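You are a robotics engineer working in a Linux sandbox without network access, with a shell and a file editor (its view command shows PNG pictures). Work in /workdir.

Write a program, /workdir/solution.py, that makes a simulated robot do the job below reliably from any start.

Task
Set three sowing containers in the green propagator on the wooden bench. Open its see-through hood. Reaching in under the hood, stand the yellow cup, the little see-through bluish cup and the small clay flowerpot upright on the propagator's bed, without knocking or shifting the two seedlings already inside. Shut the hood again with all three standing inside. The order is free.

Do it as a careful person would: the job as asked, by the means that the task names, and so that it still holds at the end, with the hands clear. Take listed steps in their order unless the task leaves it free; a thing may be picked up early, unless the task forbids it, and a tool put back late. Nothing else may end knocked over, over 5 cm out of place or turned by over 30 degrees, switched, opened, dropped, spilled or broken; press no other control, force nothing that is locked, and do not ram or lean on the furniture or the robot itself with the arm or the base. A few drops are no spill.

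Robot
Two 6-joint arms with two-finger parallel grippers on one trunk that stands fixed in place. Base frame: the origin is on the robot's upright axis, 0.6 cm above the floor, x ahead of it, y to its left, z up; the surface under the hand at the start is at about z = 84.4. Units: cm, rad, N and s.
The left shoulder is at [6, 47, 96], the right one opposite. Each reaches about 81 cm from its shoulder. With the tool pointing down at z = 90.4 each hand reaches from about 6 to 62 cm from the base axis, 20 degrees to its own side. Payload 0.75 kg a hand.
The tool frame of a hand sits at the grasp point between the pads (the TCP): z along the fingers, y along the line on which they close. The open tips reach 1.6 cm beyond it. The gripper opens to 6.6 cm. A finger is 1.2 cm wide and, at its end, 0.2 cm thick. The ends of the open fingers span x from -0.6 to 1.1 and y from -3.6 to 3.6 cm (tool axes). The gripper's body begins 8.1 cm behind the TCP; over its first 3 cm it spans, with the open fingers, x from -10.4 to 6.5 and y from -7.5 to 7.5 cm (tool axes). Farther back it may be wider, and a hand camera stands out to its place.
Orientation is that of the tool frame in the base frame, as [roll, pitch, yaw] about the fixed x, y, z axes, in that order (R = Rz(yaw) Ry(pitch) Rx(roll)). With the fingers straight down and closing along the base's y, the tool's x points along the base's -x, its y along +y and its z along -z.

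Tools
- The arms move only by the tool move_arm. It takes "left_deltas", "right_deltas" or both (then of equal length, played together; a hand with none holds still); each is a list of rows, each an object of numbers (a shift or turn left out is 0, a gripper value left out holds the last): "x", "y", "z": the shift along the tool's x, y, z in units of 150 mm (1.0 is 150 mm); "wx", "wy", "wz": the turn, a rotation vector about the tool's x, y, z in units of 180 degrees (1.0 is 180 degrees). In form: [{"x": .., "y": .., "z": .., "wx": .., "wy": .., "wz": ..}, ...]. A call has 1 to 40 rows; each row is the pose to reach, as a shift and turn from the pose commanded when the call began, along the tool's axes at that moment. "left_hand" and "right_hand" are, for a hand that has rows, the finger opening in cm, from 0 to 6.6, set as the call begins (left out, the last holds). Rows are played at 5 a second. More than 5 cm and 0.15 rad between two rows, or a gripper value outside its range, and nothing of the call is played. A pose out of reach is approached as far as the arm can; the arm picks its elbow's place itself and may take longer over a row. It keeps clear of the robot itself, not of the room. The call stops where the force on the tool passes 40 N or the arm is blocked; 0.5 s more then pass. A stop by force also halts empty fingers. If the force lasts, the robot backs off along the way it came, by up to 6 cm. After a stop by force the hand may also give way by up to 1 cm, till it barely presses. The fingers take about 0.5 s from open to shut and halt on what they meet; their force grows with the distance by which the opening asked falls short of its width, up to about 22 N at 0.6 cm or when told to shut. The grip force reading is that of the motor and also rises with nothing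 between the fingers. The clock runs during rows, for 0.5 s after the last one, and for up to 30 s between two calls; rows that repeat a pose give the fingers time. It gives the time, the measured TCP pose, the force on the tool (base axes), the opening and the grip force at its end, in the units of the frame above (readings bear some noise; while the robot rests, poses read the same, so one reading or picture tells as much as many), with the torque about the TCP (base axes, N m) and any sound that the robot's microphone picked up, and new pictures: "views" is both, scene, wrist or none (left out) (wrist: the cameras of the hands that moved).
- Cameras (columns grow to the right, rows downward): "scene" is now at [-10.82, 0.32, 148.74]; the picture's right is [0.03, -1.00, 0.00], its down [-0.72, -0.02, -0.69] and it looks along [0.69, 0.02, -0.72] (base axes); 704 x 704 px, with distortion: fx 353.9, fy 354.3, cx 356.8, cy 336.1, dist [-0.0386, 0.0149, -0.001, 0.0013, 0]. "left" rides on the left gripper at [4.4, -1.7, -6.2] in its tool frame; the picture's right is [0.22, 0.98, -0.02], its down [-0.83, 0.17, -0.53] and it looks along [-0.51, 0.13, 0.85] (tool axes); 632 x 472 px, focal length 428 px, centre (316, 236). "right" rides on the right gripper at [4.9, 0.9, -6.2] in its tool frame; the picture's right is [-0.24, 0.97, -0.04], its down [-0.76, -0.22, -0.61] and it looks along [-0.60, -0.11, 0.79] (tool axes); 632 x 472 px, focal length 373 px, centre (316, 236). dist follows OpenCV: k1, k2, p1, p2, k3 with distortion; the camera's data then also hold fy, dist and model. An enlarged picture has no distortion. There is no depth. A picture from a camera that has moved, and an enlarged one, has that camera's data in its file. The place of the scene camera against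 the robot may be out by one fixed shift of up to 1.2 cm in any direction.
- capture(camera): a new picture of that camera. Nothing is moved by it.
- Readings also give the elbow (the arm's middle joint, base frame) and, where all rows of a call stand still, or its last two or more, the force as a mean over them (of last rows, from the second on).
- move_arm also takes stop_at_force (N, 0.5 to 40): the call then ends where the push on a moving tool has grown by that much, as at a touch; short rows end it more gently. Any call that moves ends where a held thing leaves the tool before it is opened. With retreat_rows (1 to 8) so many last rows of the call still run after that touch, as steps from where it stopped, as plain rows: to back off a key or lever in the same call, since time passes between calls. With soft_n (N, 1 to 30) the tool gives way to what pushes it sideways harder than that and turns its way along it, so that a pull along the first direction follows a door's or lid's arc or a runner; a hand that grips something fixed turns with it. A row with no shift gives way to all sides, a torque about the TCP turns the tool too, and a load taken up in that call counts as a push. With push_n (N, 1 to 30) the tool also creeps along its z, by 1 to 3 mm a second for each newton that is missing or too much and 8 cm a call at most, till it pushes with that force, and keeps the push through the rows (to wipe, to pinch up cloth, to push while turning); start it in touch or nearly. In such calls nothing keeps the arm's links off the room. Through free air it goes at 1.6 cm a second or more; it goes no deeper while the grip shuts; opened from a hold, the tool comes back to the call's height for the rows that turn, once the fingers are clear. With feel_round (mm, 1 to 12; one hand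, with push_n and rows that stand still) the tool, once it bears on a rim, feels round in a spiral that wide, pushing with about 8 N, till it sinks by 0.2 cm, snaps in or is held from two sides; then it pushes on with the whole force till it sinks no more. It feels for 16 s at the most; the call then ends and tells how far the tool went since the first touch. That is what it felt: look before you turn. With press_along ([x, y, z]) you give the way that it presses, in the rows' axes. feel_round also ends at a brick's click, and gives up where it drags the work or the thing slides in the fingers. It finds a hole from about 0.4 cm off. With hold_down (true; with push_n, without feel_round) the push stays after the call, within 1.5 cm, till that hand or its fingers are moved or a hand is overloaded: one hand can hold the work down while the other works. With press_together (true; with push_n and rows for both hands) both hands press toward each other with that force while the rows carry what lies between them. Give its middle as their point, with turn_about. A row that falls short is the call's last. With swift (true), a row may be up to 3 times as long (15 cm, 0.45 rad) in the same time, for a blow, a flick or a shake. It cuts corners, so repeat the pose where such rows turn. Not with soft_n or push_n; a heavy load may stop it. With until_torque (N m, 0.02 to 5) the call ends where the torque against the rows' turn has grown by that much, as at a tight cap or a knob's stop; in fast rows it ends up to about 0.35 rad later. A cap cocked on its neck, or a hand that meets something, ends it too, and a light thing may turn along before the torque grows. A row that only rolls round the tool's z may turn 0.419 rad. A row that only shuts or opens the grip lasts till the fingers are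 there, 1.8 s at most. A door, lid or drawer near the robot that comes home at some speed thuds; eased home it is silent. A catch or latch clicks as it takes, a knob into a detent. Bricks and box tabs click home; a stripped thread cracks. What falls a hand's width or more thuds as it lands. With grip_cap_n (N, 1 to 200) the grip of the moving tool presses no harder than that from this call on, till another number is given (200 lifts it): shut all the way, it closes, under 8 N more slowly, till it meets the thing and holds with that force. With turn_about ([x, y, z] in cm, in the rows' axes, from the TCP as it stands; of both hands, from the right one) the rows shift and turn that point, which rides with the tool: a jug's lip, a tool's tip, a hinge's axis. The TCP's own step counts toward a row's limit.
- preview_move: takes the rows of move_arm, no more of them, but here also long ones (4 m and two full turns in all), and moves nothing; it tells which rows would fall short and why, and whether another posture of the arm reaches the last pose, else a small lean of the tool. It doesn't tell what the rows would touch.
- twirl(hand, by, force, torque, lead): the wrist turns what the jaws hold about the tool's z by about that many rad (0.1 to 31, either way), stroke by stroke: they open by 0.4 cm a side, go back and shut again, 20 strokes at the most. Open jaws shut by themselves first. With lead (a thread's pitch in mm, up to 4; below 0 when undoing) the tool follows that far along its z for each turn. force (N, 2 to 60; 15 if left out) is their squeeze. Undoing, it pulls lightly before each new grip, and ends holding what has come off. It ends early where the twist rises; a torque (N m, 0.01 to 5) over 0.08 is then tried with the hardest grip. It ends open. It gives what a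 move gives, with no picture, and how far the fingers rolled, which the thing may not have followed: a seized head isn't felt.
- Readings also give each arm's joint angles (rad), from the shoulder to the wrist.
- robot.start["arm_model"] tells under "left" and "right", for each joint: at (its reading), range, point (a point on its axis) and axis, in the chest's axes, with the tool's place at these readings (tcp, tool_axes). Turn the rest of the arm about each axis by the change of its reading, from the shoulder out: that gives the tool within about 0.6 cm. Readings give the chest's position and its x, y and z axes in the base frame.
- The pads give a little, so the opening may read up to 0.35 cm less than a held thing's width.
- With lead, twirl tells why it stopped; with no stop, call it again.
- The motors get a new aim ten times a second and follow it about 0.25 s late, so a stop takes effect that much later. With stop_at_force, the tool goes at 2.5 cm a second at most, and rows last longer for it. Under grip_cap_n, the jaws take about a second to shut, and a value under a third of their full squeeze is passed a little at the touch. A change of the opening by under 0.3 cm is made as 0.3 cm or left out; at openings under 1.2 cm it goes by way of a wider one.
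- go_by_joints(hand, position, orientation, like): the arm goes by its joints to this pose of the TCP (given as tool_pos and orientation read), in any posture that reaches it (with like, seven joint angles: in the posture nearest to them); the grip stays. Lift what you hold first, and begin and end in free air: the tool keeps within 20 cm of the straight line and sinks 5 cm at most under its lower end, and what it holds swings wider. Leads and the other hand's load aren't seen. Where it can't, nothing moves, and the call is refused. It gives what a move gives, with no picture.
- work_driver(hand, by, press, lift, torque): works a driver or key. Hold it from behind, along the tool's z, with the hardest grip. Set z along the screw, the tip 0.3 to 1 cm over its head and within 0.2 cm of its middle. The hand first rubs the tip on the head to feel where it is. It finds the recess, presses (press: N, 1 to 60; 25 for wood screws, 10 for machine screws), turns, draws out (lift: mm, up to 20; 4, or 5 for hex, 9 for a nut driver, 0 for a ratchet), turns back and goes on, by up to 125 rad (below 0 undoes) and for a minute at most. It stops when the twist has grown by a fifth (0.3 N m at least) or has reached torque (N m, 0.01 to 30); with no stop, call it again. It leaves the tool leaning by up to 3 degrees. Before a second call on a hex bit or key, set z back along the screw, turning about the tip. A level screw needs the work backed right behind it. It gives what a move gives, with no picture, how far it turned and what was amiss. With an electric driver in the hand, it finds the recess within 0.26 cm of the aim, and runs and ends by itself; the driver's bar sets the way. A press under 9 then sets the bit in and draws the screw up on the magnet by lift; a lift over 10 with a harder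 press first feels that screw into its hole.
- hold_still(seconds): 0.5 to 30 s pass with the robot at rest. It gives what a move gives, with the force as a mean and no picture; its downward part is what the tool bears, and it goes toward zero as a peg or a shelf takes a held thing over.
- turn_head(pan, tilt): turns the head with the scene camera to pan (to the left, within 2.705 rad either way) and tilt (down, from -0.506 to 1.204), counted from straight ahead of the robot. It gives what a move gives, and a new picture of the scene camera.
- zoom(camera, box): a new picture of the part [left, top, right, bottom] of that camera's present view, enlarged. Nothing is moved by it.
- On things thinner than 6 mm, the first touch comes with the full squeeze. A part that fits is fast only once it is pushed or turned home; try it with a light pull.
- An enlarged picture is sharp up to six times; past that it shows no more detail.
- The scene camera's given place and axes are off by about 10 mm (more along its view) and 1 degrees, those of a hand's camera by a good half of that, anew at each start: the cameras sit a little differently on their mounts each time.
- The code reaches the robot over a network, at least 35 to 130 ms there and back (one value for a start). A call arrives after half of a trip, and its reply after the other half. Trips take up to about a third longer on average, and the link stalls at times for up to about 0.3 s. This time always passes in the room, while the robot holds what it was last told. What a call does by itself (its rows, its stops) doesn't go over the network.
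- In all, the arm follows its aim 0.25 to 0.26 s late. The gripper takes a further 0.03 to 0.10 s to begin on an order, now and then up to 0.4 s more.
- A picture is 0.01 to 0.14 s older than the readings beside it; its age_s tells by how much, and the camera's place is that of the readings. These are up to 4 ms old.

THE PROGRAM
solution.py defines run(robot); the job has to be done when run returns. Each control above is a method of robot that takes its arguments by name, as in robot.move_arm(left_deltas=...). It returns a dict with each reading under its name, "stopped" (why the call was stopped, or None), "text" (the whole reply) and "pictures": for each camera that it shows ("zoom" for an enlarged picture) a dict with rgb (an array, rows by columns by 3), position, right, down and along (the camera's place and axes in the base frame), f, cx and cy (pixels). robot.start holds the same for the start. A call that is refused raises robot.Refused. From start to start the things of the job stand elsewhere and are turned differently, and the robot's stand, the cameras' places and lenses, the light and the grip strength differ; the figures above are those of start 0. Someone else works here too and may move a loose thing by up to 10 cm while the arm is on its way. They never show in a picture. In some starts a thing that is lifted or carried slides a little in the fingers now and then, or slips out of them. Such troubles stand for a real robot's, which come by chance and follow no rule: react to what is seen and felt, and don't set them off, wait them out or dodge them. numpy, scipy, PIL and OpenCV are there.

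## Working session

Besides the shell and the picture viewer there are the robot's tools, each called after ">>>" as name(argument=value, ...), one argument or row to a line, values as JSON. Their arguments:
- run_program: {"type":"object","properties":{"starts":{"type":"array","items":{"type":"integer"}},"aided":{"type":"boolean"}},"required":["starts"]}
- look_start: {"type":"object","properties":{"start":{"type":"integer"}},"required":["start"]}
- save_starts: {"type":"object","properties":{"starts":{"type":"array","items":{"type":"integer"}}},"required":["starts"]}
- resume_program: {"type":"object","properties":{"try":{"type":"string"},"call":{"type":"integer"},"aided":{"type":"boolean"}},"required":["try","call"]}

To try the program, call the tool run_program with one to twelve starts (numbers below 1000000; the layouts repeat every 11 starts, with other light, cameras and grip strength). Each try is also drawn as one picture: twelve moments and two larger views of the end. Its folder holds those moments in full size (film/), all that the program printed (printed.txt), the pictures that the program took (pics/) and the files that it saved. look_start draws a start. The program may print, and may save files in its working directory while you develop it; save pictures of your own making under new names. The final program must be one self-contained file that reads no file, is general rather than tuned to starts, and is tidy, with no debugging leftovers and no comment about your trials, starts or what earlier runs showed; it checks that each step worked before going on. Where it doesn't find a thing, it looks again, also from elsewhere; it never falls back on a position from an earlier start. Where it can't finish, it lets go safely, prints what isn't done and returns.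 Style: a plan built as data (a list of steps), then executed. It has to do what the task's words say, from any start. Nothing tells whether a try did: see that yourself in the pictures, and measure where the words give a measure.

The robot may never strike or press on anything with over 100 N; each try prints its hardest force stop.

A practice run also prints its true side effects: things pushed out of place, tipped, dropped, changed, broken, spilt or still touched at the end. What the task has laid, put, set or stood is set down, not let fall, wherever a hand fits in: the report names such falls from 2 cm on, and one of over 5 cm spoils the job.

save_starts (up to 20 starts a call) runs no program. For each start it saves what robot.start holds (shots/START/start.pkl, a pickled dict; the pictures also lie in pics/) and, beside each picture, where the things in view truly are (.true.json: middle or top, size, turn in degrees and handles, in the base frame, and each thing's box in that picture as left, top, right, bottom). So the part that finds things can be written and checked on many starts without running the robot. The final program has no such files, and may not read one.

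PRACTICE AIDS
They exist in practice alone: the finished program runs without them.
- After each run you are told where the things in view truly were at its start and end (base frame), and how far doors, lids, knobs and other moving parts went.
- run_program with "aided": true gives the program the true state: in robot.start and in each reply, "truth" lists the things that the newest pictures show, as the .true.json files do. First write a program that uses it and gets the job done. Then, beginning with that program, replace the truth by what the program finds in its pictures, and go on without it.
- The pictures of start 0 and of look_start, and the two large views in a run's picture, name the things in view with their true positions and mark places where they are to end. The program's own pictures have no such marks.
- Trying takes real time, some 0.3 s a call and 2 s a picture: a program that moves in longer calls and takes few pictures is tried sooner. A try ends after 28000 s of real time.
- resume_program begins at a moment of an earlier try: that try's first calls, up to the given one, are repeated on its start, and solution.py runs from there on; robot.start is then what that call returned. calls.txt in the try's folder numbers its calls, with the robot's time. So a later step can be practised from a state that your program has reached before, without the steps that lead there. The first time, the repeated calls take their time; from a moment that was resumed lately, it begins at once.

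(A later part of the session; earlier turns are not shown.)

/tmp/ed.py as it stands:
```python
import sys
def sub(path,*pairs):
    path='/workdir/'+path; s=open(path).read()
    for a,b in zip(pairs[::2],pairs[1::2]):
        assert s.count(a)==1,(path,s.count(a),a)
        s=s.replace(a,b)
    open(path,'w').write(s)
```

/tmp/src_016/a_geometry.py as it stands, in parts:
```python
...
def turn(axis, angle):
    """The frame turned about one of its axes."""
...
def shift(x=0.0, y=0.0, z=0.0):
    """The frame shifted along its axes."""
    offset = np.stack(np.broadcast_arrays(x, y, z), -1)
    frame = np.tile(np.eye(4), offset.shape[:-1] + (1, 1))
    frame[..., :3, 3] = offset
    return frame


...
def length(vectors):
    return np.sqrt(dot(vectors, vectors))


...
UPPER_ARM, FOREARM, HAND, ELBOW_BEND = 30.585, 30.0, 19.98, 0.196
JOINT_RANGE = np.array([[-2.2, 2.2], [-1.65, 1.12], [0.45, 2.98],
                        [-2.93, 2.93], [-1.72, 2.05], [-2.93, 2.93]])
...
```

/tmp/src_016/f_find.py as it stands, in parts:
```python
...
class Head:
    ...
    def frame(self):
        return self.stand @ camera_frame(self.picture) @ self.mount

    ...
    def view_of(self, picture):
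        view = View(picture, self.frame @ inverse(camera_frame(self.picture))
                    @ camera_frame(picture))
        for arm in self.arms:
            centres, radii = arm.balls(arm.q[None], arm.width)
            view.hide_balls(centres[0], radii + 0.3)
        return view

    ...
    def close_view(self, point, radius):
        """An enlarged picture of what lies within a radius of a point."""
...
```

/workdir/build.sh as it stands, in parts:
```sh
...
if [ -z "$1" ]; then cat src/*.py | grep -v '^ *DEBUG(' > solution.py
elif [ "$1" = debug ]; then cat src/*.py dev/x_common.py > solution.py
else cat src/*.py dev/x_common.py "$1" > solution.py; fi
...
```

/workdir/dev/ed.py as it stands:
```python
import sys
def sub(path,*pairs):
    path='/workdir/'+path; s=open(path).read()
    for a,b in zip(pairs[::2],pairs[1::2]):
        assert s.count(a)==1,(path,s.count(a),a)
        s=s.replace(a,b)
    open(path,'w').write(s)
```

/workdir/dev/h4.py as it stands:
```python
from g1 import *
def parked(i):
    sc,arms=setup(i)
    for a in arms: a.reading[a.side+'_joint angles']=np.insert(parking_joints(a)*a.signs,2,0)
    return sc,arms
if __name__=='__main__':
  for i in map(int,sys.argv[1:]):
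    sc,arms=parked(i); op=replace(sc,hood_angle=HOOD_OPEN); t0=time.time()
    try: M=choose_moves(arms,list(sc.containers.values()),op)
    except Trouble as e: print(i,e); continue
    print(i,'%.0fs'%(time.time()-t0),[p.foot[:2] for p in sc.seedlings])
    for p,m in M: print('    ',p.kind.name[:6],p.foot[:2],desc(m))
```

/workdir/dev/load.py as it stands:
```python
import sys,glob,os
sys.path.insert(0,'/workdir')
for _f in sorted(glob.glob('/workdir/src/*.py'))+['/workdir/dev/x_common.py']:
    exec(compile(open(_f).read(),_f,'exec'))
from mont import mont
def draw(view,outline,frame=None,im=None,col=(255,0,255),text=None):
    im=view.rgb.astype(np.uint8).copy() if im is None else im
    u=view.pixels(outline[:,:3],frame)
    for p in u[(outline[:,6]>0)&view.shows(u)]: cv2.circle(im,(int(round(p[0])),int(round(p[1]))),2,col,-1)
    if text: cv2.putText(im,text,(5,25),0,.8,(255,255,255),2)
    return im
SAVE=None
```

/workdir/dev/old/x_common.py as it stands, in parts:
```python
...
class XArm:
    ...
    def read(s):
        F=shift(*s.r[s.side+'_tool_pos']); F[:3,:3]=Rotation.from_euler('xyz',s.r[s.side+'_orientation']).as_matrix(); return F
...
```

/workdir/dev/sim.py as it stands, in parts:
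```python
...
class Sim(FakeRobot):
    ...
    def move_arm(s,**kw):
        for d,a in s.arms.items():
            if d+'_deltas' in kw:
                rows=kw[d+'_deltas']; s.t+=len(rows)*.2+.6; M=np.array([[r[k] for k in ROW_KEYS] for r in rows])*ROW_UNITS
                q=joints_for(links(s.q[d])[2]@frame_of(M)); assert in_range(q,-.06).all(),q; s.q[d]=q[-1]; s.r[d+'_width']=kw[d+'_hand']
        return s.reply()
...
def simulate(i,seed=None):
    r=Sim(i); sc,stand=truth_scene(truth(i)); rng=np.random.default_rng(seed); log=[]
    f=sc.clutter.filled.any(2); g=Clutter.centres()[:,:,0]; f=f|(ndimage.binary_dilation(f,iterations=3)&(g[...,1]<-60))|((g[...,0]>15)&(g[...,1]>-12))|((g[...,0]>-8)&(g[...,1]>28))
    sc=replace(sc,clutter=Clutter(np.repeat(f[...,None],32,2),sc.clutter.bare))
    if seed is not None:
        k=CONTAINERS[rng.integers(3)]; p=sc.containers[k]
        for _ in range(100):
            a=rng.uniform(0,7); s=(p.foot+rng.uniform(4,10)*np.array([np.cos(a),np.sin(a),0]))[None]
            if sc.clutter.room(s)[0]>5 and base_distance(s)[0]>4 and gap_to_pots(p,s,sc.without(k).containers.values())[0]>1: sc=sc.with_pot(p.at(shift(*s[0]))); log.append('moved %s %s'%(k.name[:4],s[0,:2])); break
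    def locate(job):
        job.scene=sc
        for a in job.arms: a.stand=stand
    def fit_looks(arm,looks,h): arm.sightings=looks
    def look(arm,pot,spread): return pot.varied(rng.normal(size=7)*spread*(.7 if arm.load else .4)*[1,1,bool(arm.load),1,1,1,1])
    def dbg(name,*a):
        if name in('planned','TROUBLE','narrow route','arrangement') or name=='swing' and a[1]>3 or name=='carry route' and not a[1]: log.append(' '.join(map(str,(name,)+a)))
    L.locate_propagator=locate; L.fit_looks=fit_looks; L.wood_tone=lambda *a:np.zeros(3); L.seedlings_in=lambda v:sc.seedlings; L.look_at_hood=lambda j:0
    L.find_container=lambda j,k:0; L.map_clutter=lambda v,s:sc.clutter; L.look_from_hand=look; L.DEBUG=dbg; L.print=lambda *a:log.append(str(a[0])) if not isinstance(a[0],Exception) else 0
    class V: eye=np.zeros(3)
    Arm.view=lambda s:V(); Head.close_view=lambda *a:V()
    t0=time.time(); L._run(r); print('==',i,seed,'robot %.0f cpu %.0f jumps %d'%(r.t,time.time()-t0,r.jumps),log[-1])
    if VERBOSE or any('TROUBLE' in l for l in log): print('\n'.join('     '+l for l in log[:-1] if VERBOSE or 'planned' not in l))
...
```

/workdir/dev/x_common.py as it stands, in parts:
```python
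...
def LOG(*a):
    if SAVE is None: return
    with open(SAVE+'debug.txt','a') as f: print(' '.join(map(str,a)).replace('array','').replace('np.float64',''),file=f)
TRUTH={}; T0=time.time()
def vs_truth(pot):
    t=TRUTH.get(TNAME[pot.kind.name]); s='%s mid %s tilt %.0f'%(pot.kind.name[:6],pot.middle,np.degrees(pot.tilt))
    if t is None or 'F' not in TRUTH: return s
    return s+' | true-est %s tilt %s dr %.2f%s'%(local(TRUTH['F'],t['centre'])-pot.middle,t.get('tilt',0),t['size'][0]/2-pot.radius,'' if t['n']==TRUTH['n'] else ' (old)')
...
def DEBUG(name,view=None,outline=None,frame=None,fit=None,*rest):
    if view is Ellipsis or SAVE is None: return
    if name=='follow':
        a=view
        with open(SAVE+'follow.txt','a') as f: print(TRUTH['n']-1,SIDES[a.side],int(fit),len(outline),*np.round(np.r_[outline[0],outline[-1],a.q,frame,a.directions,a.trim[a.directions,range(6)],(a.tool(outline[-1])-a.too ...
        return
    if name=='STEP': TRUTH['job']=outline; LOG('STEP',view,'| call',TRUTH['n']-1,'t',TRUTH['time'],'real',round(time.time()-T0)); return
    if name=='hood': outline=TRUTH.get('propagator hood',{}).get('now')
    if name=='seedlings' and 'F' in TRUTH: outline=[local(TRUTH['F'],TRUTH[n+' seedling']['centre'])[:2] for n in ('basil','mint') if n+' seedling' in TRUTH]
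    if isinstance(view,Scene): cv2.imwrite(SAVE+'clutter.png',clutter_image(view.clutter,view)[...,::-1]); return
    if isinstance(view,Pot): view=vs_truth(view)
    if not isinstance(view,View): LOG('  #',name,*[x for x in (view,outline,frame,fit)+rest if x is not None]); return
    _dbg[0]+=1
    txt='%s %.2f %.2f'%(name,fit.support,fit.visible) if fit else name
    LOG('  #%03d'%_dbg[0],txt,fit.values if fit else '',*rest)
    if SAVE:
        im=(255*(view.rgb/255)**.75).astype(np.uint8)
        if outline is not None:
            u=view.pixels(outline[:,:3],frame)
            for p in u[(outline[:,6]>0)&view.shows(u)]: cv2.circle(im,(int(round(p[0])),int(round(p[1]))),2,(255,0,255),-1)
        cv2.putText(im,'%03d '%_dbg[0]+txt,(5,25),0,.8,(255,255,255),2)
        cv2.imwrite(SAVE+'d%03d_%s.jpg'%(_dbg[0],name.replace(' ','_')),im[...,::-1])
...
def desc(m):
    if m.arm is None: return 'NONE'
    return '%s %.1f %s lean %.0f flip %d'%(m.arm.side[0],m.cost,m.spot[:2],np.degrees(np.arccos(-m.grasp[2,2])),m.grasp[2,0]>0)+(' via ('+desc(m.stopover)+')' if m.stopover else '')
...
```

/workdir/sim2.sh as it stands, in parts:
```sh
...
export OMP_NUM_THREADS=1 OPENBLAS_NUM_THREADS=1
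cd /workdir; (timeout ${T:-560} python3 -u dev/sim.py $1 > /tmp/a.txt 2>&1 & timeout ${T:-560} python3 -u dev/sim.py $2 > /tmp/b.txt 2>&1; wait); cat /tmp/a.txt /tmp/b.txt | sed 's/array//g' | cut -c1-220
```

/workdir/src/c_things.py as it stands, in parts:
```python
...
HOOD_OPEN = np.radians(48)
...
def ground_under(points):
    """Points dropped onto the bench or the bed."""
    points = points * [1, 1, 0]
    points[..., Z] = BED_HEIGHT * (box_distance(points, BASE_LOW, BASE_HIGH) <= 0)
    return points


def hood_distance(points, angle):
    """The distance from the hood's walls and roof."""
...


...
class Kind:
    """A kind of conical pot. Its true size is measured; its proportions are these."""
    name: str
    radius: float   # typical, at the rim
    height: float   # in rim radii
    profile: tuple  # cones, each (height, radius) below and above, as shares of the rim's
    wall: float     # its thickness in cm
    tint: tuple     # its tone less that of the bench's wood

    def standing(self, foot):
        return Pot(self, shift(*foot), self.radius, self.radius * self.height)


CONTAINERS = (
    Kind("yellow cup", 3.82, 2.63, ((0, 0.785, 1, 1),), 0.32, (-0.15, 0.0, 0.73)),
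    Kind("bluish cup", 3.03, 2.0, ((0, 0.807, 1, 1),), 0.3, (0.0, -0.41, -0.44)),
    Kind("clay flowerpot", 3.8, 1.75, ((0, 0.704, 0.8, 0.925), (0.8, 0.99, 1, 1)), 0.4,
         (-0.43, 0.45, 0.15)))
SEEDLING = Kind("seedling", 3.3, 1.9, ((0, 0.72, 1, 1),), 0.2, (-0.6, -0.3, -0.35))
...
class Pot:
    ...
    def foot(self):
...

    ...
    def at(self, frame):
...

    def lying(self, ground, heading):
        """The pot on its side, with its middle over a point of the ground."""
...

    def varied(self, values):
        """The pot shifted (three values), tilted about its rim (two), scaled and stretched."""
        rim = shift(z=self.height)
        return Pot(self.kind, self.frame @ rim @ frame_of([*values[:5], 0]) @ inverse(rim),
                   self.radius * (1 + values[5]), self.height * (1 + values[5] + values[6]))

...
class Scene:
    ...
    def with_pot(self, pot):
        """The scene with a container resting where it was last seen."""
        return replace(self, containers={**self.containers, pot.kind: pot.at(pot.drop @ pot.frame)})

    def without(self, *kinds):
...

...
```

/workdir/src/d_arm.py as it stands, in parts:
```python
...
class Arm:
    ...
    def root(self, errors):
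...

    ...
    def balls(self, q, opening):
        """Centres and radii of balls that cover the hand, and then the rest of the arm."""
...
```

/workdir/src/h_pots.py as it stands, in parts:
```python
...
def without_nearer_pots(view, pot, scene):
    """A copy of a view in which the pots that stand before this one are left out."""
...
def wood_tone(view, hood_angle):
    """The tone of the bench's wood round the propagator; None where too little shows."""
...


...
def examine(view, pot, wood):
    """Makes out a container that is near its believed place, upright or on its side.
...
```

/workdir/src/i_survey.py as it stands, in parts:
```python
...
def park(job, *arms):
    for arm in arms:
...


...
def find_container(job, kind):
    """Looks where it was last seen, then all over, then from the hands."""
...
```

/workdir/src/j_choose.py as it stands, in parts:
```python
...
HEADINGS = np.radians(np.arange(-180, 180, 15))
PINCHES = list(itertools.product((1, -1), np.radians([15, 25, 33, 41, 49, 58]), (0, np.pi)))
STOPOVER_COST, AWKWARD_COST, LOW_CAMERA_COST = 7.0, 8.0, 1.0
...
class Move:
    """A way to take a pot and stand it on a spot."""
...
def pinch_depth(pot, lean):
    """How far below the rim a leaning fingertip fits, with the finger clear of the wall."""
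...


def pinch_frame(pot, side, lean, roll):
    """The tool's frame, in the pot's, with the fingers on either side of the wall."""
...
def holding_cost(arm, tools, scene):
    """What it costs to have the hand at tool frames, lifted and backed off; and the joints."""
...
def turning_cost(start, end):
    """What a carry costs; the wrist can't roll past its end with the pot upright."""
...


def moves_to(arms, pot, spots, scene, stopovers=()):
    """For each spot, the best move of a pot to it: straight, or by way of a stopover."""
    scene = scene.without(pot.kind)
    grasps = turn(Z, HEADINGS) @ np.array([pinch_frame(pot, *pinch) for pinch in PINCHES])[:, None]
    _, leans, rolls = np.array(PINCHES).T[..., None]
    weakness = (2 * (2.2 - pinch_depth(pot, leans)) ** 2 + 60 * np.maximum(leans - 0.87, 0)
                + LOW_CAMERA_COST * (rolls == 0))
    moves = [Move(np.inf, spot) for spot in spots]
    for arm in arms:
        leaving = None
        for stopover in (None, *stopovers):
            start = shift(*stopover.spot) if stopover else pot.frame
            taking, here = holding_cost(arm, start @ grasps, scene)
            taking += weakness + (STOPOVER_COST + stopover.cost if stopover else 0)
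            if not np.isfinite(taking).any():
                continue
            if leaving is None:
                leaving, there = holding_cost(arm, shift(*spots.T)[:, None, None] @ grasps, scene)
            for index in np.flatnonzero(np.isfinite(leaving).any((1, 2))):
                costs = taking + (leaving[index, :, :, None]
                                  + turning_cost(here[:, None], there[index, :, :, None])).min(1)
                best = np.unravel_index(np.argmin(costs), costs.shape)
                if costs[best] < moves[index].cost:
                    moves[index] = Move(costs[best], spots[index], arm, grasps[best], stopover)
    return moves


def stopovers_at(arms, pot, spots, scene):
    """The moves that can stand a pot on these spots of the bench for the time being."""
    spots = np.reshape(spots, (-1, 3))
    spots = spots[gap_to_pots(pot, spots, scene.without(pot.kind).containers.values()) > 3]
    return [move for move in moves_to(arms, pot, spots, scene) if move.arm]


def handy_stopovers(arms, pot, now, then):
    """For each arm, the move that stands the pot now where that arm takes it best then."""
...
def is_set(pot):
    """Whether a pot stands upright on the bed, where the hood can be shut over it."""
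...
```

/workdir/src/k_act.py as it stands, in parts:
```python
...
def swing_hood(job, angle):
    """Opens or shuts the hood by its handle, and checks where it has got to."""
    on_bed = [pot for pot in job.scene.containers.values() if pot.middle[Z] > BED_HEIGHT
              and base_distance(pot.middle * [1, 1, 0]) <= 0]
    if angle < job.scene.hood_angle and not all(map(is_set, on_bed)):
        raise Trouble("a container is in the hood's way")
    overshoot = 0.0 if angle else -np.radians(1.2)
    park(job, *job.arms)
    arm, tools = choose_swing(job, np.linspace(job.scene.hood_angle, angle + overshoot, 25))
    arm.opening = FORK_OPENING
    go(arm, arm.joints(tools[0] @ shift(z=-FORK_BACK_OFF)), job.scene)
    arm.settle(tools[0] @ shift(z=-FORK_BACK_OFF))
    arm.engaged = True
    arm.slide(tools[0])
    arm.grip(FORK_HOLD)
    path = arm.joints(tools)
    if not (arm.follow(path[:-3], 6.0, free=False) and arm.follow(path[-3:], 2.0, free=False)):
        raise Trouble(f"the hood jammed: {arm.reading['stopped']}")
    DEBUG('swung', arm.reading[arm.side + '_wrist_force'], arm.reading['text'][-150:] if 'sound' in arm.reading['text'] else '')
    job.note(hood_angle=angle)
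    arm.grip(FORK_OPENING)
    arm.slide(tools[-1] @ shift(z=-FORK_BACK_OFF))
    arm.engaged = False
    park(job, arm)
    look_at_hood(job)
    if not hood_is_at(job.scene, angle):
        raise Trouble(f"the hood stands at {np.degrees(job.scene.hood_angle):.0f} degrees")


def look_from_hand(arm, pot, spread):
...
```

```bash
cd /workdir; python3 - <<'EOF'
import sys; sys.path.insert(0,'/workdir/dev')
from ed import sub
sub('src/k_act.py','''            park(job, arm)
            find_container(job, kind)
            if length(job.scene.containers[kind].middle - pot.middle) > 1.0:
                job.trying = ()
            break
''','''            break
''')
sub('src/c_things.py','''{**self.containers, pot.kind: pot.at(pot.drop @ pot.frame)})''','''{**self.containers, pot.kind: pot.resting()})''',
'''    def varied(self, values):''','''    def resting(self):
        """The pot standing or lying on what is under it, whichever it is nearer to."""
        ground, (x, y, _) = ground_under(self.middle), self.frame[:3, Z]
        return self.at(shift(*ground)) if self.tilt < 0.7 else self.lying(ground, np.arctan2(y, x))

    def varied(self, values):''')
sub('dev/x_common.py','''    if name=='STEP': TRUTH['job']=outline;''','''    if name=='STEP' and view=='shut the hood':
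        job=outline; wood=wood_tone(job.head.view_of(job.head.picture),job.scene.hood_angle)
        for p in job.scene.containers.values():
            if wood is not None and is_set(p):
                s,f=examine(without_nearer_pots(job.head.close_view(p.middle,11),p,job.scene),p,wood); LOG('  # on bed',vs_truth(f),round(s,2))
    if name=='STEP': TRUTH['job']=outline;''')
sub('dev/sim.py','L.find_container=lambda j,k:0;','L.find_container=lambda j,k:0; L.check_containers=lambda *a:0;')
EOF
./build.sh debug; T=400 ./sim2.sh "-v 3 1" "-v 10 0" | grep -v arrangement
```

```text
2221 solution.py
== 3 None robot 229 cpu 179 jumps 0 Not done: the bluish cup isn't standing on the bed; the clay flowerpot isn't standing on the bed; the hood isn't shut.
     planned yellow cup l 4.4 [ -5.  -14.4] lean 41 flip 1
     planned clay flowerpot l 24.9 [-5.8 -4.8] lean 58 flip 0
     planned bluish cup l 4.0 [-6.6  4.8] lean 33 flip 1
     carry route 0.1 False
     carry route 0.1 False
     carry route 0.1 False
     carry route 0.5 False
     carry route 0.5 False
     carry route 0.5 False
     carry route 1 False
     carry route 1 False
     carry route 1 False
     TROUBLE Couldn't carry it to the bed: there is no way to its place for the clay flowerpot.
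     planned clay flowerpot l 25.2 [-5.8 -4.8] lean 58 flip 0
     planned bluish cup l 3.8 [-6.6  4.8] lean 26 flip 1
     carry route 0.1 False
     carry route 0.1 False
     carry route 0.1 False
     carry route 0.5 False
     carry route 0.5 False
     carry route 0.5 False
     carry route 1 False
     carry route 1 False
     carry route 1 False
     TROUBLE Couldn't carry it to the bed: there is no way to its place for the clay flowerpot.
     TROUBLE the clay flowerpot can't be brought to a free place on the bed
     TROUBLE the clay flowerpot can't be brought to a free place on the bed
     TROUBLE the clay flowerpot can't be brought to a free place on the bed
     TROUBLE the clay flowerpot can't be brought to a free place on the bed
== 10 None robot 271 cpu 71 jumps 0 All three stand under the shut hood.
     planned bluish cup l 24.6 [  3.  -10.8] lean 58 flip 1
     planned yellow cup l 11.7 [-3.   7.2] lean 49 flip 0
     planned clay flowerpot l 4.5 [ -5.8 -14.4] lean 41 flip 1
     TROUBLE Couldn't carry it to the bed: the clay flowerpot isn't in the fingers.
== 0 None robot 436 cpu 228 jumps 0 All three stand under the shut hood.
     planned clay flowerpot l 15.9 [-1.5  6. ] lean 41 flip 1 via (r 1.0 [-14. -29.] lean 25 flip 1)
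     planned bluish cup l 11.4 [-5.8 14.4] lean 33 flip 1 via (r 1.1 [-14. -29.] lean 26 flip 1)
     planned yellow cup r 5.1 [ -4.2 -14.4] lean 49 flip 0
     TROUBLE Couldn't pick up the clay flowerpot: the clay flowerpot isn't in the fingers.
     planned clay flowerpot l 7.7 [-1.5  6. ] lean 41 flip 1
     planned yellow cup r 4.8 [ -4.2 -14.4] lean 49 flip 0
     planned bluish cup l 11.4 [-5.8 14.4] lean 33 flip 1 via (r 1.1 [-14. -29.] lean 26 flip 1)
     TROUBLE Couldn't pick up the yellow cup: the yellow cup isn't in the fingers.
     planned bluish cup l 11.4 [-5.8 14.4] lean 33 flip 1 via (r 1.1 [-10. -29.] lean 26 flip 1)
     planned yellow cup r 4.8 [ -4.2 -14.4] lean 49 flip 0
     TROUBLE Couldn't carry it to a handier place on the bench: the bluish cup isn't in the fingers.
     planned bluish cup l 3.7 [-5.8 14.4] lean 33 flip 1
     planned yellow cup r 4.8 [ -4.2 -14.4] lean 49 flip 0
     TROUBLE Couldn't carry it to the bed: the bluish cup isn't in the fingers.
     planned yellow cup r 4.8 [ -4.2 -14.4] lean 49 flip 0
     TROUBLE Couldn't carry it to the bed: the yellow cup isn't in the fingers.
```

```bash
cd /workdir; sed -i "s/s.r\[d+'_width'\]=kw\[d+'_hand'\]/s.r[d+'_width']=max(.5,kw[d+'_hand'])/" dev/sim.py; grep calibrated runs/016_start3/debug.txt; cat dev/h6.py; sed -n 1,25p dev/g1.py; cat > dev/k2.py <<'EOF'
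from h4 import *
sc,arms=parked(3); op=replace(sc,hood_angle=HOOD_OPEN).without(*CONTAINERS); a=arms[0]
for q in ([0.494, 1.068, 0.504, -0.756, 1.072, 1.115],[0.497, 0.89, 0.717, -0.764, 1.052, 1.141],[0.499, 0.829, 0.831, -0.789, 1.016, 1.187],[0.503, 0.771, 0.937, -0.813, 0.983, 1.232],[0.504, 0.719, 1.028, -0.833, 0.955, 1.267]):
    c,r=a.balls((np.array(q)*a.signs)[None],3); g=hood_distance(c,HOOD_OPEN)[0]-r; i=np.argsort(g)[:4]; print(i,len(r),g[i],c[0,i[0]])
pot=sc.containers[CONTAINERS[2]]
for name,s in (('open',op),('shut',replace(op,hood_angle=0.))):
    print(name,[desc(m) for m in handy_stopovers(arms,pot,s,op)],[desc(m) for m in moves_to(arms,pot,np.array([[-5.8,-14.4,5],[-5.8,-4.8,5]]),s)])
EOF
python3 dev/k2.py
```

```text
  # calibrated left [ 0.27 -2.31  0.04  0.   -0.    0.01  0.   -0.   -0.   -0.    0.01  0.02 -0.13  0.1   0.37 -0.   -0.    0.  ] 6
  # calibrated right [ 0.84 -1.95  0.2   0.    0.    0.03  0.    0.    0.   -0.08  0.01  0.04 -0.01 -0.01 -0.39  0.   -0.01 -0.  ] 6
from h4 import *
def limit(arm,tool,sc):
    out=[]
    for f in (tool,shift(z=LIFT)@tool,tool@shift(z=-BACK_OFF)):
        q=arm.joints(f[None]); c,r=arm.balls(q,PINCH_OPENING); c=c[0]
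        D={'hood':hood_distance(c,sc.hood_angle),'handle':handle_distance(c,sc.hood_angle),'sup':sc.support_distance(c),'clut':sc.clutter.distance(c)-1.5}
        for j,p in enumerate(sc.seedlings): D['sp%d'%j]=p.distance(c)-.5; D['leaf%d'%j]=length(c-place(p.frame,[0,0,p.height+1.5]))-2.5
        for p in sc.containers.values(): D[p.kind.name[:4]]=p.distance(c)
        k=min(D,key=lambda k:(D[k]-r).min()); out.append('%s b%d %.1f'%(k,(D[k]-r).argmin(),(D[k]-r).min()))
    return ', '.join(out)+' q4 %.2f'%arm.joints(tool)[4]
if __name__=='__main__':
  for i in map(int,sys.argv[1:]):
    sc,arms=parked(i); op=replace(sc,hood_angle=HOOD_OPEN); e=op.without(*CONTAINERS); print('==',i,[p.foot[:2] for p in sc.seedlings])
    for k in CONTAINERS:
        p=sc.containers[k]; S,c=bed_spots(p,op); M=moves_to(arms,p,S,e); tot=c+[m.cost for m in M]
        for j in peaks(S,-tot,5,5.5):
            m=M[j]
            if m.arm is None: continue
            T=shift(*S[j])@turn(Z,HEADINGS)@m.grasp; h=holding_cost(m.arm,T,e)[0]; t=T[h.argmin()]
            print(k.name[:4],'spot %.1f'%c[j],desc(m),'| place %.1f hd %.0f'%(h.min(),np.degrees(np.arctan2(t[1,2],t[0,2]))),limit(m.arm,t,e),'| pick %.1f'%holding_cost(m.arm,(p.frame@m.grasp)[None],e)[0][0])
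from load import *
from tab import truth
class FakeRobot:
    def __init__(s,i): s.start=pickle.load(open(f'/workdir/shots/{i}/start.pkl','rb'))
def setup(i):
    r=FakeRobot(i); sc,stand=truth_scene(truth(i)); arms=[Arm(r,s) for s in SIDES]
    for a,b in zip(arms,arms[::-1]):
        a.other=b; a.stand=stand
        q=np.array([SIDES[a.side]*1.2,-.75,1.85,0,1.5,0])
        a.reading=dict(a.reading); a.reading[a.side+'_joint angles']=np.insert(q*a.signs,2,0)
    return sc,arms
DOWN=np.diag([-1.,1,-1,1])
def pinch(pot,side,lean,flip):
    r_in=pot.radius-pot.kind.wall; w=.55; al=.3
    depth=min((1.2*r_in-2*w*np.cos(lean))/np.tan(lean+al)-w*np.sin(lean),2.0)
    ahead=(depth+w*np.sin(lean))*np.tan(lean+al)/2
    z0,r0,z1,r1=pot.kind.profile[-1]; taper=np.arctan2((r1-r0)*pot.radius,(z1-z0)*pot.height)
    return shift(0,side*(pot.radius-pot.kind.wall/2),pot.height)@turn(X,-side*taper)@shift(ahead,0,-depth)@turn(Y,-lean)@DOWN@turn(Z,flip*np.pi)@shift(-.25,0,-1.6)
if __name__=='__main__':
  for i in range(11):
    sc,arms=setup(i); sc=replace(sc,hood_angle=HOOD_OPEN); print('== layout',i,[p.foot[:2] for p in sc.seedlings])
    for k in CONTAINERS:
        pot=sc.containers[k]
        xs,ys=np.meshgrid(np.arange(-7,4,1.5),np.arange(-15,15.1,2.)); S=np.c_[xs.ravel(),ys.ravel(),0*xs.ravel()+5]
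        ring=S[:,None]+pot.rings(count=16)
[24 30 23  7] 50 [1.12 1.71 3.38 3.63] [ 14.97 -23.37  13.72]
[24 30  7 23] 50 [0.5  1.09 2.76 2.76] [ 12.9  -22.75  17.62]
[24 30  7 23] 50 [0.21 0.79 2.45 2.46] [ 11.92 -22.46  17.68]
[24 30 23  7] 50 [-0.01  0.58  2.25  2.25] [ 10.82 -22.24  17.74]
[24 30 23  7] 50 [-0.38  0.21  1.88  1.89] [  9.79 -21.87  17.87]
open ['l 21.9 [  2. -29.] lean 58 flip 1', 'l 21.9 [ -2. -45.] lean 58 flip 1'] ['l 21.6 [ -5.8 -14.4] lean 58 flip 1', 'l 22.4 [-5.8 -4.8] lean 58 flip 1']
shut ['l 24.9 [  2. -29.] lean 58 flip 1', 'l 25.0 [ -2. -45.] lean 58 flip 1'] ['NONE', 'NONE']
```

```bash
cd /workdir; cat > dev/k3.py <<'EOF'
from h6 import *
def take(arms,pot,s):
    s=s.without(pot.kind)
    grasps = turn(Z, HEADINGS) @ np.array([pinch_frame(pot, *pinch) for pinch in PINCHES])[:, None]
    _, leans, rolls = np.array(PINCHES).T[..., None]
    w=(2 * (2.2 - pinch_depth(pot, leans)) ** 2 + 60 * np.maximum(leans - 0.87, 0)+ (rolls == 0))
    best=(np.inf,'')
    for a in arms:
        c=holding_cost(a,pot.frame@grasps,s)[0]+w; i=np.unravel_index(c.argmin(),c.shape)
        if c[i]<best[0]: best=(c[i],'%s %.1f L%.0f f%d'%(a.side[0],c[i],np.degrees(leans[i[0],0]),rolls[i[0],0]>0))
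    return best
for lay in map(int,sys.argv[1:]):
  for i in range(lay,76,11):
    sc,arms=parked(i); out=[]
    for k in CONTAINERS:
        p=sc.containers[k]; d=min(length((a.root(a.errors)[:3,3]-p.foot)[:2]) for a in arms)
        o=take(arms,p,replace(sc,hood_angle=HOOD_OPEN).without(*CONTAINERS))
        if o[0]>4: out.append('%s %s d%.1f open %s shut %s'%(k.name[:4],p.foot[:2].round(0),d,o[1],take(arms,p,replace(sc,hood_angle=0.))[1]))
    if out: print(lay,i,arms[0].root(arms[0].errors)[:2,3].round(0),' || '.join(out))
EOF
export OMP_NUM_THREADS=1; python3 dev/k3.py 1 3 4 9 10 > /tmp/a.txt & python3 dev/k3.py 0 2 5 6 7 8 > /tmp/b.txt; wait; cat /tmp/a.txt /tmp/b.txt
```

```text
1 1 [-34. -23.] clay [ 33. -25.] d66.7 open l 25.3 L58 f1 shut l 7.9 L49 f0
1 12 [-34. -23.] clay [ 33. -25.] d66.7 open l 25.3 L58 f1 shut l 7.9 L49 f0
1 23 [-34. -23.] clay [ 33. -25.] d66.7 open l 25.3 L58 f1 shut l 7.9 L49 f0
1 34 [-34. -23.] clay [ 33. -25.] d66.7 open l 25.3 L58 f1 shut l 7.9 L49 f0
1 45 [-34. -23.] clay [ 33. -25.] d66.7 open l 25.3 L58 f1 shut l 7.9 L49 f0
1 56 [-34. -23.] clay [ 33. -25.] d66.7 open l 25.3 L58 f1 shut l 7.9 L49 f0
1 67 [-34. -23.] clay [ 33. -25.] d66.7 open l 25.3 L58 f1 shut l 7.9 L49 f0
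3 3 [-45. -11.] clay [ 21. -23.] d67.5 open l 20.0 L58 f1 shut 
3 14 [-45. -11.] clay [ 21. -23.] d67.5 open l 20.0 L58 f1 shut 
3 25 [-45. -12.] clay [ 21. -23.] d67.5 open l 20.0 L58 f1 shut 
3 36 [-45. -11.] clay [ 21. -23.] d67.5 open l 20.0 L58 f1 shut 
3 47 [-45. -11.] clay [ 21. -23.] d67.5 open l 20.0 L58 f1 shut 
3 58 [-45. -12.] clay [ 21. -23.] d67.5 open l 20.0 L58 f1 shut 
3 69 [-45. -11.] clay [ 21. -23.] d67.5 open l 20.0 L58 f1 shut 
4 4 [-38. -23.] clay [ 30. -27.] d68.5 open l 4.1 L41 f0 shut l 3.1 L41 f0
4 15 [-38. -23.] clay [ 30. -27.] d68.5 open l 4.1 L41 f0 shut l 3.1 L41 f0
4 26 [-38. -23.] clay [ 30. -27.] d68.6 open l 4.1 L41 f0 shut l 3.1 L41 f0
4 37 [-38. -23.] clay [ 30. -27.] d68.5 open l 4.1 L41 f0 shut l 3.1 L41 f0
4 48 [-38. -23.] clay [ 30. -27.] d68.5 open l 4.1 L41 f0 shut l 3.1 L41 f0
4 59 [-38. -23.] clay [ 30. -27.] d68.5 open l 4.1 L41 f0 shut l 3.1 L41 f0
4 70 [-38. -23.] clay [ 30. -27.] d68.6 open l 4.1 L41 f0 shut l 3.1 L41 f0
```

```bash
cd /workdir; python3 - <<'EOF'
import sys; sys.path.insert(0,'/workdir/dev')
from ed import sub
sub('src/a_geometry.py','[0.45, 2.98]','[0.36, 2.98]','[-1.65, 1.12]','[-1.65, 1.17]')
sub('src/c_things.py','''    tint: tuple     # its tone less that of the bench's wood
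''','''    tint: tuple     # its tone less that of the bench's wood
    heavy: bool = False
''','(-0.43, 0.45, 0.15)))','(-0.43, 0.45, 0.15), heavy=True))')
s=open('/workdir/src/j_choose.py').read()
a=s.index('def moves_to('); b=s.index('def stopovers_at(')
s=s[:a]+'''def weakness(pot):
    """What it costs to rely on each of the pinches."""
    _, leans, rolls = np.array(PINCHES).T[..., None]
    return (2 * (2.2 - pinch_depth(pot, leans)) ** 2 + LOW_CAMERA_COST * (rolls == 0)
            + (110 if pot.kind.heavy else 60) * np.maximum(leans - 0.87, 0))


def ways_to_take(arm, frame, grasps, scene):
    """The costs and joints for grasps of a pot, and the grasps: turned a bit if all are hard."""
    ways = []
    for nudge in np.radians([0, 5, -5]):
        nudged = turn(Z, nudge) @ grasps
        ways.append((*holding_cost(arm, frame @ nudged, scene), nudged))
        if ways[0][0].min() < 2:
            break
    best = np.argmin([costs for costs, _, _ in ways], 0)
    return [np.array(values)[(best, *np.indices(best.shape))] for values in zip(*ways)]


def moves_to(arms, pot, spots, scene, stopovers=()):
    """For each spot, the best move of a pot to it: straight, or by way of a stopover."""
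    scene = scene.without(pot.kind)
    grasps = turn(Z, HEADINGS) @ np.array([pinch_frame(pot, *pinch) for pinch in PINCHES])[:, None]
    risks = weakness(pot) * np.where(spots[:, Z, None, None] > 0, 1, 0.3)
    moves = [Move(np.inf, spot) for spot in spots]
    for arm in arms:
        leaving = None
        for stopover in (None, *stopovers):
            start = shift(*stopover.spot) if stopover else pot.frame
            taking, here, taken = ways_to_take(arm, start, grasps, scene)
            taking += STOPOVER_COST + stopover.cost if stopover else 0
            if not np.isfinite(taking).any():
                continue
            if leaving is None:
                leaving, there = holding_cost(arm, shift(*spots.T)[:, None, None] @ grasps, scene)
            for index in np.flatnonzero(np.isfinite(leaving).any((1, 2))):
                carrying = turning_cost(here[:, None], there[index, :, :, None])
                costs = taking + risks[index] + (leaving[index, :, :, None] + carrying).min(1)
                best = np.unravel_index(np.argmin(costs), costs.shape)
                if costs[best] < moves[index].cost:
                    moves[index] = Move(costs[best], spots[index], arm, taken[best], stopover)
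    return moves


'''+s[b:]
open('/workdir/src/j_choose.py','w').write(s)
EOF
./build.sh debug; T=500 ./sim2.sh "-v 3 4" "-v 1 9" | grep -v arrangement
```

```text
2239 solution.py
== 3 None robot 326 cpu 62 jumps 0 All three stand under the shut hood.
     planned yellow cup l 4.4 [ -5.  -14.4] lean 41 flip 1
     planned clay flowerpot l 23.4 [-5.8 -4.8] lean 33 flip 1 via (l 14.0 [-10. -41.] lean 58 flip 1)
     planned bluish cup l 4.0 [-6.6  4.8] lean 33 flip 1
== 4 None robot 276 cpu 111 jumps 0 All three stand under the shut hood.
     planned yellow cup l 6.3 [-4.2 13.2] lean 49 flip 0
     planned clay flowerpot l 8.4 [-1.5 -7.2] lean 49 flip 1
     planned bluish cup l 2.5 [ -6.6 -14.4] lean 33 flip 1
== 1 None robot 296 cpu 109 jumps 0 All three stand under the shut hood.
     planned bluish cup l 25.8 [ 4.5 -7.2] lean 58 flip 1
     planned yellow cup l 4.5 [-5.  -4.8] lean 41 flip 0
     planned clay flowerpot l 11.6 [ -5.8 -14.4] lean 49 flip 1
== 9 None robot 349 cpu 69 jumps 0 All three stand under the shut hood.
     planned bluish cup l 3.0 [-5.8 -4.8] lean 26 flip 1
     planned clay flowerpot l 2.9 [-4.2  4.8] lean 41 flip 1
     planned yellow cup l 11.8 [ -5.  -14.4] lean 41 flip 1 via (r 1.1 [-14. -41.] lean 41 flip 1)
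```

>>> run_program(
  starts=[11,12,14,15,20,21],
  aided=true,
)

```text
start 11: the program ran to its end; ended at 412 s after 188 calls; force stops 0; side effects: none; picture: runs/019_start11/film.png
truly, at the start (base frame, cm): propagator hood middle [45.0, 14.3, 101.5], turned to 9.4 degrees (shut 0.0, open 48.0); dosing cup middle [32.2, -32.4, 87.7], turned 127.0 degrees; yellow drinking cup middle [42.2, -37.6, 89.9], turned -86.0 degrees; small clay flowerpot middle [47.0, -16.7, 87.9], turned -138.0 degrees; basil seedling middle [50.2, 29.9, 92.4], turned -53.0 degrees; mint seedling middle [36.1, 12.1, 92.4], turned 83.0 degrees; sprayer plunger middle [46.1, -70.1, 111.5], slid to -0.0 (shut 0.0, open 10.0); propagator switch middle [28.6, 28.0, 86.8], turned to -0.0 degrees (shut 0.0, open 40.0); pressure sprayer middle [45.4, -71.1, 96.2], turned -89.0 degrees
truly, at the end (base frame, cm): propagator hood middle [45.0, 14.3, 101.5], turned to 9.4 degrees (shut 0.0, open 48.0); dosing cup middle [32.2, -32.4, 87.7], turned 127.0 degrees; yellow drinking cup middle [42.2, -37.6, 89.9], turned -86.0 degrees; small clay flowerpot middle [47.0, -16.7, 87.9], turned -138.0 degrees; basil seedling middle [50.2, 29.9, 92.4], turned -53.0 degrees; mint seedling middle [36.1, 12.1, 92.4], turned 83.0 degrees; pressure sprayer middle [45.4, -71.1, 96.2], turned -89.0 degrees
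truly, parts that move: propagator hood turns from 0 (shut) to 48 (open) degrees: 9.4 at the start, 9.4 to 9.4 on the way, 9.4 at the end; sprayer plunger slides from 0 (shut) to 100 (open) mm: -0 at the start, -0 to -0 on the way, -0 at the end; propagator switch turns from 0 (shut) to 40 (open) degrees: -0 at the start, -0 to -0 on the way, -0 at the end; label drawer slides from 0 (shut) to 288 (open) mm: 0 at the start, 0 to 0 on the way, 0 at the end; polisher brush wheel turns from 0 (shut) to 360 (open) degrees: 0 at the start, 0 to 0 on the way, 0 at the end; pot drawer slides from 0 (shut) to 288 (open) mm: 0 at the start, 0 to 0 on the way, 0 at the end
Couldn't find the clay flowerpot: the clay flowerpot is nowhere to be seen.
Couldn't find the clay flowerpot: the clay flowerpot is nowhere to be seen.
Couldn't find the clay flowerpot: the clay flowerpot is nowhere to be seen.
Couldn't find the clay flowerpot: the clay flowerpot is nowhere to be seen.
Couldn't find the clay flowerpot: the clay flowerpot is nowhere to be seen.
Couldn't find the clay flowerpot: the clay flowerpot is nowhere to be seen.
Not done: the yellow cup isn't standing on the bed; the bluish cup isn't standing on the bed; the clay flowerpot isn't standing on the bed; the hood isn't shut.

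start 12: the program ran to its end; ended at 419 s after 178 calls; force stops 0; side effects: none; picture: runs/019_start12/film.png
truly, at the start (base frame, cm): propagator hood middle [36.7, 74.3, 99.8], turned to -0.0 degrees (shut 0.0, open 48.0); dosing cup middle [39.0, 48.2, 87.9], turned 149.0 degrees; propagator bed top [36.9, 74.3, 89.8], turned -83.0 degrees; yellow drinking cup middle [61.7, 34.7, 89.9], turned 15.0 degrees; small clay flowerpot middle [72.4, 53.2, 88.1], turned 165.0 degrees; basil seedling middle [31.5, 89.8, 93.1], turned 83.0 degrees; mint seedling middle [33.4, 78.3, 93.1], turned -16.0 degrees; limewash pot middle [42.9, -56.9, 87.8], turned -83.0 degrees; bean seed tub middle [46.5, -37.3, 89.8], turned -83.0 degrees; label drawer middle [36.3, 44.8, 71.2], slid to 0.0 (shut 0.0, open 28.8)
truly, at the end (base frame, cm): propagator hood middle [36.7, 74.3, 99.8], turned to -0.0 degrees (shut 0.0, open 48.0); dosing cup middle [41.2, 66.5, 92.9], turned 128.0 degrees; yellow drinking cup middle [32.5, 68.7, 94.9], turned 38.0 degrees; small clay flowerpot middle [33.0, 59.1, 93.1], turned 159.0 degrees; basil seedling middle [31.5, 89.8, 93.1], turned 83.0 degrees; mint seedling middle [33.4, 78.3, 93.1], turned -16.0 degrees
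truly, parts that move: propagator hood turns from 0 (shut) to 48 (open) degrees: -0 at the start, -0 to 47.1 on the way, -0 at the end; label drawer slides from 0 (shut) to 288 (open) mm: 0 at the start, 0 to 0 on the way, 0 at the end; propagator switch turns from 0 (shut) to 40 (open) degrees: -0 at the start, -0 to -0 on the way, -0 at the end; seed drawer slides from 0 (shut) to 288 (open) mm: 0 at the start, 0 to 0 on the way, 0 at the end; sprayer vent button slides from 0 (shut) to 5 (open) mm: -0 at the start, -0 to -0 on the way, -0 at the end; sprayer plunger slides from 0 (shut) to 100 (open) mm: -0 at the start, -0 to -0 on the way, -0 at the end; sprayer thumb button slides from 0 (shut) to 5 (open) mm: -0 at the start, -0 to -0 on the way, -0 at the end; polisher brush wheel turns from 0 (shut) to 360 (open) degrees: 0 at the start, 0 to 0 on the way, 0 at the end
All three stand under the shut hood.

start 14: the program ran to its end; ended at 449 s after 189 calls; force stops 0; side effects: none; picture: runs/019_start14/film.png
truly, at the start (base frame, cm): propagator hood middle [53.7, 53.4, 101.4], turned to 9.4 degrees (shut 0.0, open 48.0); dosing cup middle [48.7, 29.8, 87.3], turned 108.0 degrees; propagator bed top [52.2, 53.6, 89.4], turned -96.0 degrees; yellow drinking cup middle [64.5, 17.4, 89.3], turned -166.0 degrees; small clay flowerpot middle [71.0, 28.8, 87.6], turned 165.0 degrees; basil seedling middle [52.0, 64.5, 92.5], turned 71.0 degrees; mint seedling middle [53.7, 53.2, 92.5], turned -11.0 degrees; bean seed tub middle [36.2, -57.4, 89.4], turned -96.0 degrees; sprayer thumb button middle [60.3, -36.8, 108.1], slid to -0.0 (shut 0.0, open 0.5); sprayer vent button middle [56.3, -27.4, 106.1], slid to -0.0 (shut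 0.0, open 0.5); sprayer plunger middle [61.3, -27.9, 111.5], slid to -0.0 (shut 0.0, open 10.0); propagator switch middle [39.0, 69.1, 86.7], turned to -0.0 degrees (shut 0.0, open 40.0); limewash pot middle [28.2, -75.6, 87.4], turned -96.0 degrees; pressure sprayer middle [60.5, -28.8, 96.1], turned -96.0 degrees; flour scoop middle [55.7, -63.5, 86.4], turned -96.0 degrees
truly, at the end (base frame, cm): propagator hood middle [52.0, 53.6, 99.4], turned to -0.0 degrees (shut 0.0, open 48.0); dosing cup middle [46.7, 58.8, 92.3], turned 38.0 degrees; yellow drinking cup middle [46.0, 39.8, 94.3], turned -179.0 degrees; small clay flowerpot middle [46.3, 49.0, 92.6], turned -160.0 degrees; basil seedling middle [52.0, 64.5, 92.5], turned 71.0 degrees; mint seedling middle [53.7, 53.2, 92.5], turned -11.0 degrees
truly, parts that move: propagator hood turns from 0 (shut) to 48 (open) degrees: 9.4 at the start, -0 to 47.9 on the way, -0 at the end; sprayer thumb button slides from 0 (shut) to 5 (open) mm: -0 at the start, -0 to -0 on the way, -0 at the end; sprayer vent button slides from 0 (shut) to 5 (open) mm: -0 at the start, -0 to -0 on the way, -0 at the end; sprayer plunger slides from 0 (shut) to 100 (open) mm: -0 at the start, -0 to -0 on the way, -0 at the end; propagator switch turns from 0 (shut) to 40 (open) degrees: -0 at the start, -0 to -0 on the way, -0 at the end; seed drawer slides from 0 (shut) to 288 (open) mm: 0 at the start, 0 to 0 on the way, 0 at the end; label drawer slides from 0 (shut) to 288 (open) mm: 0 at the start, 0 to 0 on the way, 0 at the end; polisher brush wheel turns from 0 (shut) to 360 (open) degrees: 0 at the start, 0 to 0 on the way, 0 at the end
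All three stand under the shut hood.

start 15: the program ran to its end; ended at 457 s after 179 calls; force stops 0; side effects: none; picture: runs/019_start15/film.png
truly, at the start (base frame, cm): propagator hood middle [46.0, 68.8, 102.1], turned to 6.2 degrees (shut 0.0, open 48.0); dosing cup middle [44.9, 43.5, 88.8], turned 147.0 degrees; propagator bed top [45.1, 68.8, 90.7], turned -92.0 degrees; yellow drinking cup middle [52.3, 28.9, 90.9], turned -36.0 degrees; small clay flowerpot middle [74.3, 41.1, 89.1], turned 2.0 degrees; basil seedling middle [50.4, 79.0, 93.8], turned 12.0 degrees; mint seedling middle [38.1, 70.6, 93.8], turned -41.0 degrees; bean seed tub middle [36.9, -43.0, 90.7], turned -92.0 degrees; limewash pot middle [30.2, -61.7, 88.7], turned -92.0 degrees; sprayer thumb button middle [58.9, -20.8, 109.4], slid to -0.0 (shut 0.0, open 0.5); flour scoop middle [56.7, -47.7, 87.8], turned -92.0 degrees; limewash brush middle [51.6, -64.5, 86.4], turned -2.0 degrees; sprayer vent button middle [54.2, -11.6, 107.4], slid to -0.0 (shut 0.0, open 0.5); washer drawer middle [36.8, -42.6, 72.1], slid to 0.0 (shut 0.0, open 28.8)
truly, at the end (base frame, cm): propagator hood middle [44.9, 68.8, 100.7], turned to -0.0 degrees (shut 0.0, open 48.0); dosing cup middle [45.2, 62.9, 93.8], turned 107.0 degrees; propagator bed top [45.1, 68.8, 90.7], turned -92.0 degrees; yellow drinking cup middle [42.0, 82.3, 95.9], turned -94.0 degrees; small clay flowerpot middle [39.2, 54.9, 94.1], turned 23.0 degrees; basil seedling middle [50.4, 79.0, 93.8], turned 12.0 degrees; mint seedling middle [38.1, 70.6, 93.8], turned -41.0 degrees; propagator switch middle [30.9, 83.4, 88.0], turned to -0.0 degrees (shut 0.0, open 40.0)
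truly, parts that move: propagator hood turns from 0 (shut) to 48 (open) degrees: 6.2 at the start, 0 to 47 on the way, -0 at the end; sprayer thumb button slides from 0 (shut) to 5 (open) mm: -0 at the start, -0 to -0 on the way, -0 at the end; sprayer vent button slides from 0 (shut) to 5 (open) mm: -0 at the start, -0 to -0 on the way, -0 at the end; washer drawer slides from 0 (shut) to 288 (open) mm: 0 at the start, 0 to 0 on the way, 0 at the end; propagator switch turns from 0 (shut) to 40 (open) degrees: -0 at the start, -0 to -0 on the way, -0 at the end; label drawer slides from 0 (shut) to 288 (open) mm: 0 at the start, 0 to 0 on the way, 0 at the end; sprayer plunger slides from 0 (shut) to 100 (open) mm: -0 at the start, -0 to -0 on the way, -0 at the end; seed drawer slides from 0 (shut) to 288 (open) mm: 0 at the start, 0 to 0 on the way, 0 at the end
All three stand under the shut hood.

start 20: the program ran to its end; ended at 510 s after 207 calls; force stops 0; side effects: none; picture: runs/019_start20/film.png
truly, at the start (base frame, cm): propagator hood middle [51.7, 51.2, 102.3], turned to 6.8 degrees (shut 0.0, open 48.0); dosing cup middle [56.1, 25.4, 88.6], turned -24.0 degrees; propagator bed top [50.7, 51.1, 90.8], turned -86.0 degrees; yellow drinking cup middle [60.8, -6.9, 90.4], turned 19.0 degrees; small clay flowerpot middle [67.1, 16.7, 89.0], turned -45.0 degrees; basil seedling middle [44.5, 66.4, 94.0], turned 78.0 degrees; mint seedling middle [57.7, 61.8, 94.0], turned -26.0 degrees; propagator switch middle [35.1, 64.2, 88.1], turned to -0.0 degrees (shut 0.0, open 40.0); sprayer vent button middle [61.3, -28.4, 107.5], slid to -0.0 (shut 0.0, open 0.5); bean seed tub middle [53.9, -60.9, 90.8], turned -86.0 degrees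; sprayer thumb button middle [66.9, -37.0, 109.5], slid to -0.0 (shut 0.0, open 0.5); sprayer plunger middle [66.3, -28.0, 112.9], slid to -0.0 (shut 0.0, open 10.0)
truly, at the end (base frame, cm): propagator hood middle [50.5, 51.1, 100.8], turned to -0.0 degrees (shut 0.0, open 48.0); dosing cup middle [45.4, 45.9, 93.6], turned -73.0 degrees; yellow drinking cup middle [48.4, 36.1, 95.4], turned 84.0 degrees; small clay flowerpot middle [46.6, 55.4, 94.0], turned -25.0 degrees; basil seedling middle [44.5, 66.4, 94.0], turned 78.0 degrees; mint seedling middle [57.7, 61.8, 94.0], turned -26.0 degrees
truly, parts that move: propagator hood turns from 0 (shut) to 48 (open) degrees: 6.8 at the start, -0 to 46.8 on the way, -0 at the end; propagator switch turns from 0 (shut) to 40 (open) degrees: -0 at the start, -0 to -0 on the way, -0 at the end; sprayer vent button slides from 0 (shut) to 5 (open) mm: -0 at the start, -0 to -0 on the way, -0 at the end; sprayer thumb button slides from 0 (shut) to 5 (open) mm: -0 at the start, -0 to -0 on the way, -0 at the end; sprayer plunger slides from 0 (shut) to 100 (open) mm: -0 at the start, -0 to -0 on the way, -0 at the end; seed drawer slides from 0 (shut) to 288 (open) mm: 0 at the start, 0 to 0 on the way, 0 at the end; label drawer slides from 0 (shut) to 288 (open) mm: 0 at the start, 0 to 0 on the way, 0 at the end; pot drawer slides from 0 (shut) to 288 (open) mm: 0 at the start, 0 to 0 on the way, 0 at the end
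All three stand under the shut hood.

start 21: the program ran to its end; ended at 430 s after 172 calls; force stops 0; side effects: none; picture: runs/019_start21/film.png
truly, at the start (base frame, cm): propagator hood middle [49.1, 65.1, 101.8], turned to 8.2 degrees (shut 0.0, open 48.0); dosing cup middle [37.1, 25.5, 88.0], turned 109.0 degrees; yellow drinking cup middle [57.4, 22.0, 90.0], turned 3.0 degrees; small clay flowerpot middle [66.6, 40.8, 88.3], turned -51.0 degrees; basil seedling middle [41.5, 80.0, 92.9], turned 142.0 degrees; mint seedling middle [44.1, 63.2, 92.9], turned 87.0 degrees; bean seed tub middle [51.0, -47.0, 90.0], turned -86.0 degrees; limewash pot middle [46.2, -66.3, 88.0], turned -86.0 degrees; propagator switch middle [32.2, 78.1, 87.3], turned to -0.0 degrees (shut 0.0, open 40.0)
truly, at the end (base frame, cm): propagator hood middle [47.7, 65.0, 100.0], turned to -0.0 degrees (shut 0.0, open 48.0); dosing cup middle [51.6, 54.2, 93.0], turned 161.0 degrees; yellow drinking cup middle [43.2, 70.9, 95.1], turned 41.0 degrees; small clay flowerpot middle [43.0, 50.2, 93.3], turned -84.0 degrees; basil seedling middle [41.5, 80.0, 92.9], turned 142.0 degrees; mint seedling middle [44.1, 63.2, 92.9], turned 87.0 degrees; propagator switch middle [32.2, 78.1, 87.3], turned to -0.0 degrees (shut 0.0, open 40.0)
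truly, parts that move: propagator hood turns from 0 (shut) to 48 (open) degrees: 8.2 at the start, -0 to 48 on the way, -0 at the end; propagator switch turns from 0 (shut) to 40 (open) degrees: -0 at the start, -0 to -0 on the way, -0 at the end; seed drawer slides from 0 (shut) to 288 (open) mm: 0 at the start, 0 to 0 on the way, 0 at the end; label drawer slides from 0 (shut) to 288 (open) mm: 0 at the start, 0 to 0 on the way, 0 at the end; sprayer vent button slides from 0 (shut) to 5 (open) mm: -0 at the start, -0 to -0 on the way, -0 at the end; sprayer plunger slides from 0 (shut) to 100 (open) mm: -0 at the start, -0 to -0 on the way, -0 at the end; polisher brush wheel turns from 0 (shut) to 360 (open) degrees: 0 at the start, 0 to 0 on the way, 0 at the end; pot drawer slides from 0 (shut) to 288 (open) mm: 0 at the start, 0 to 0 on the way, 0 at the end
All three stand under the shut hood.
```

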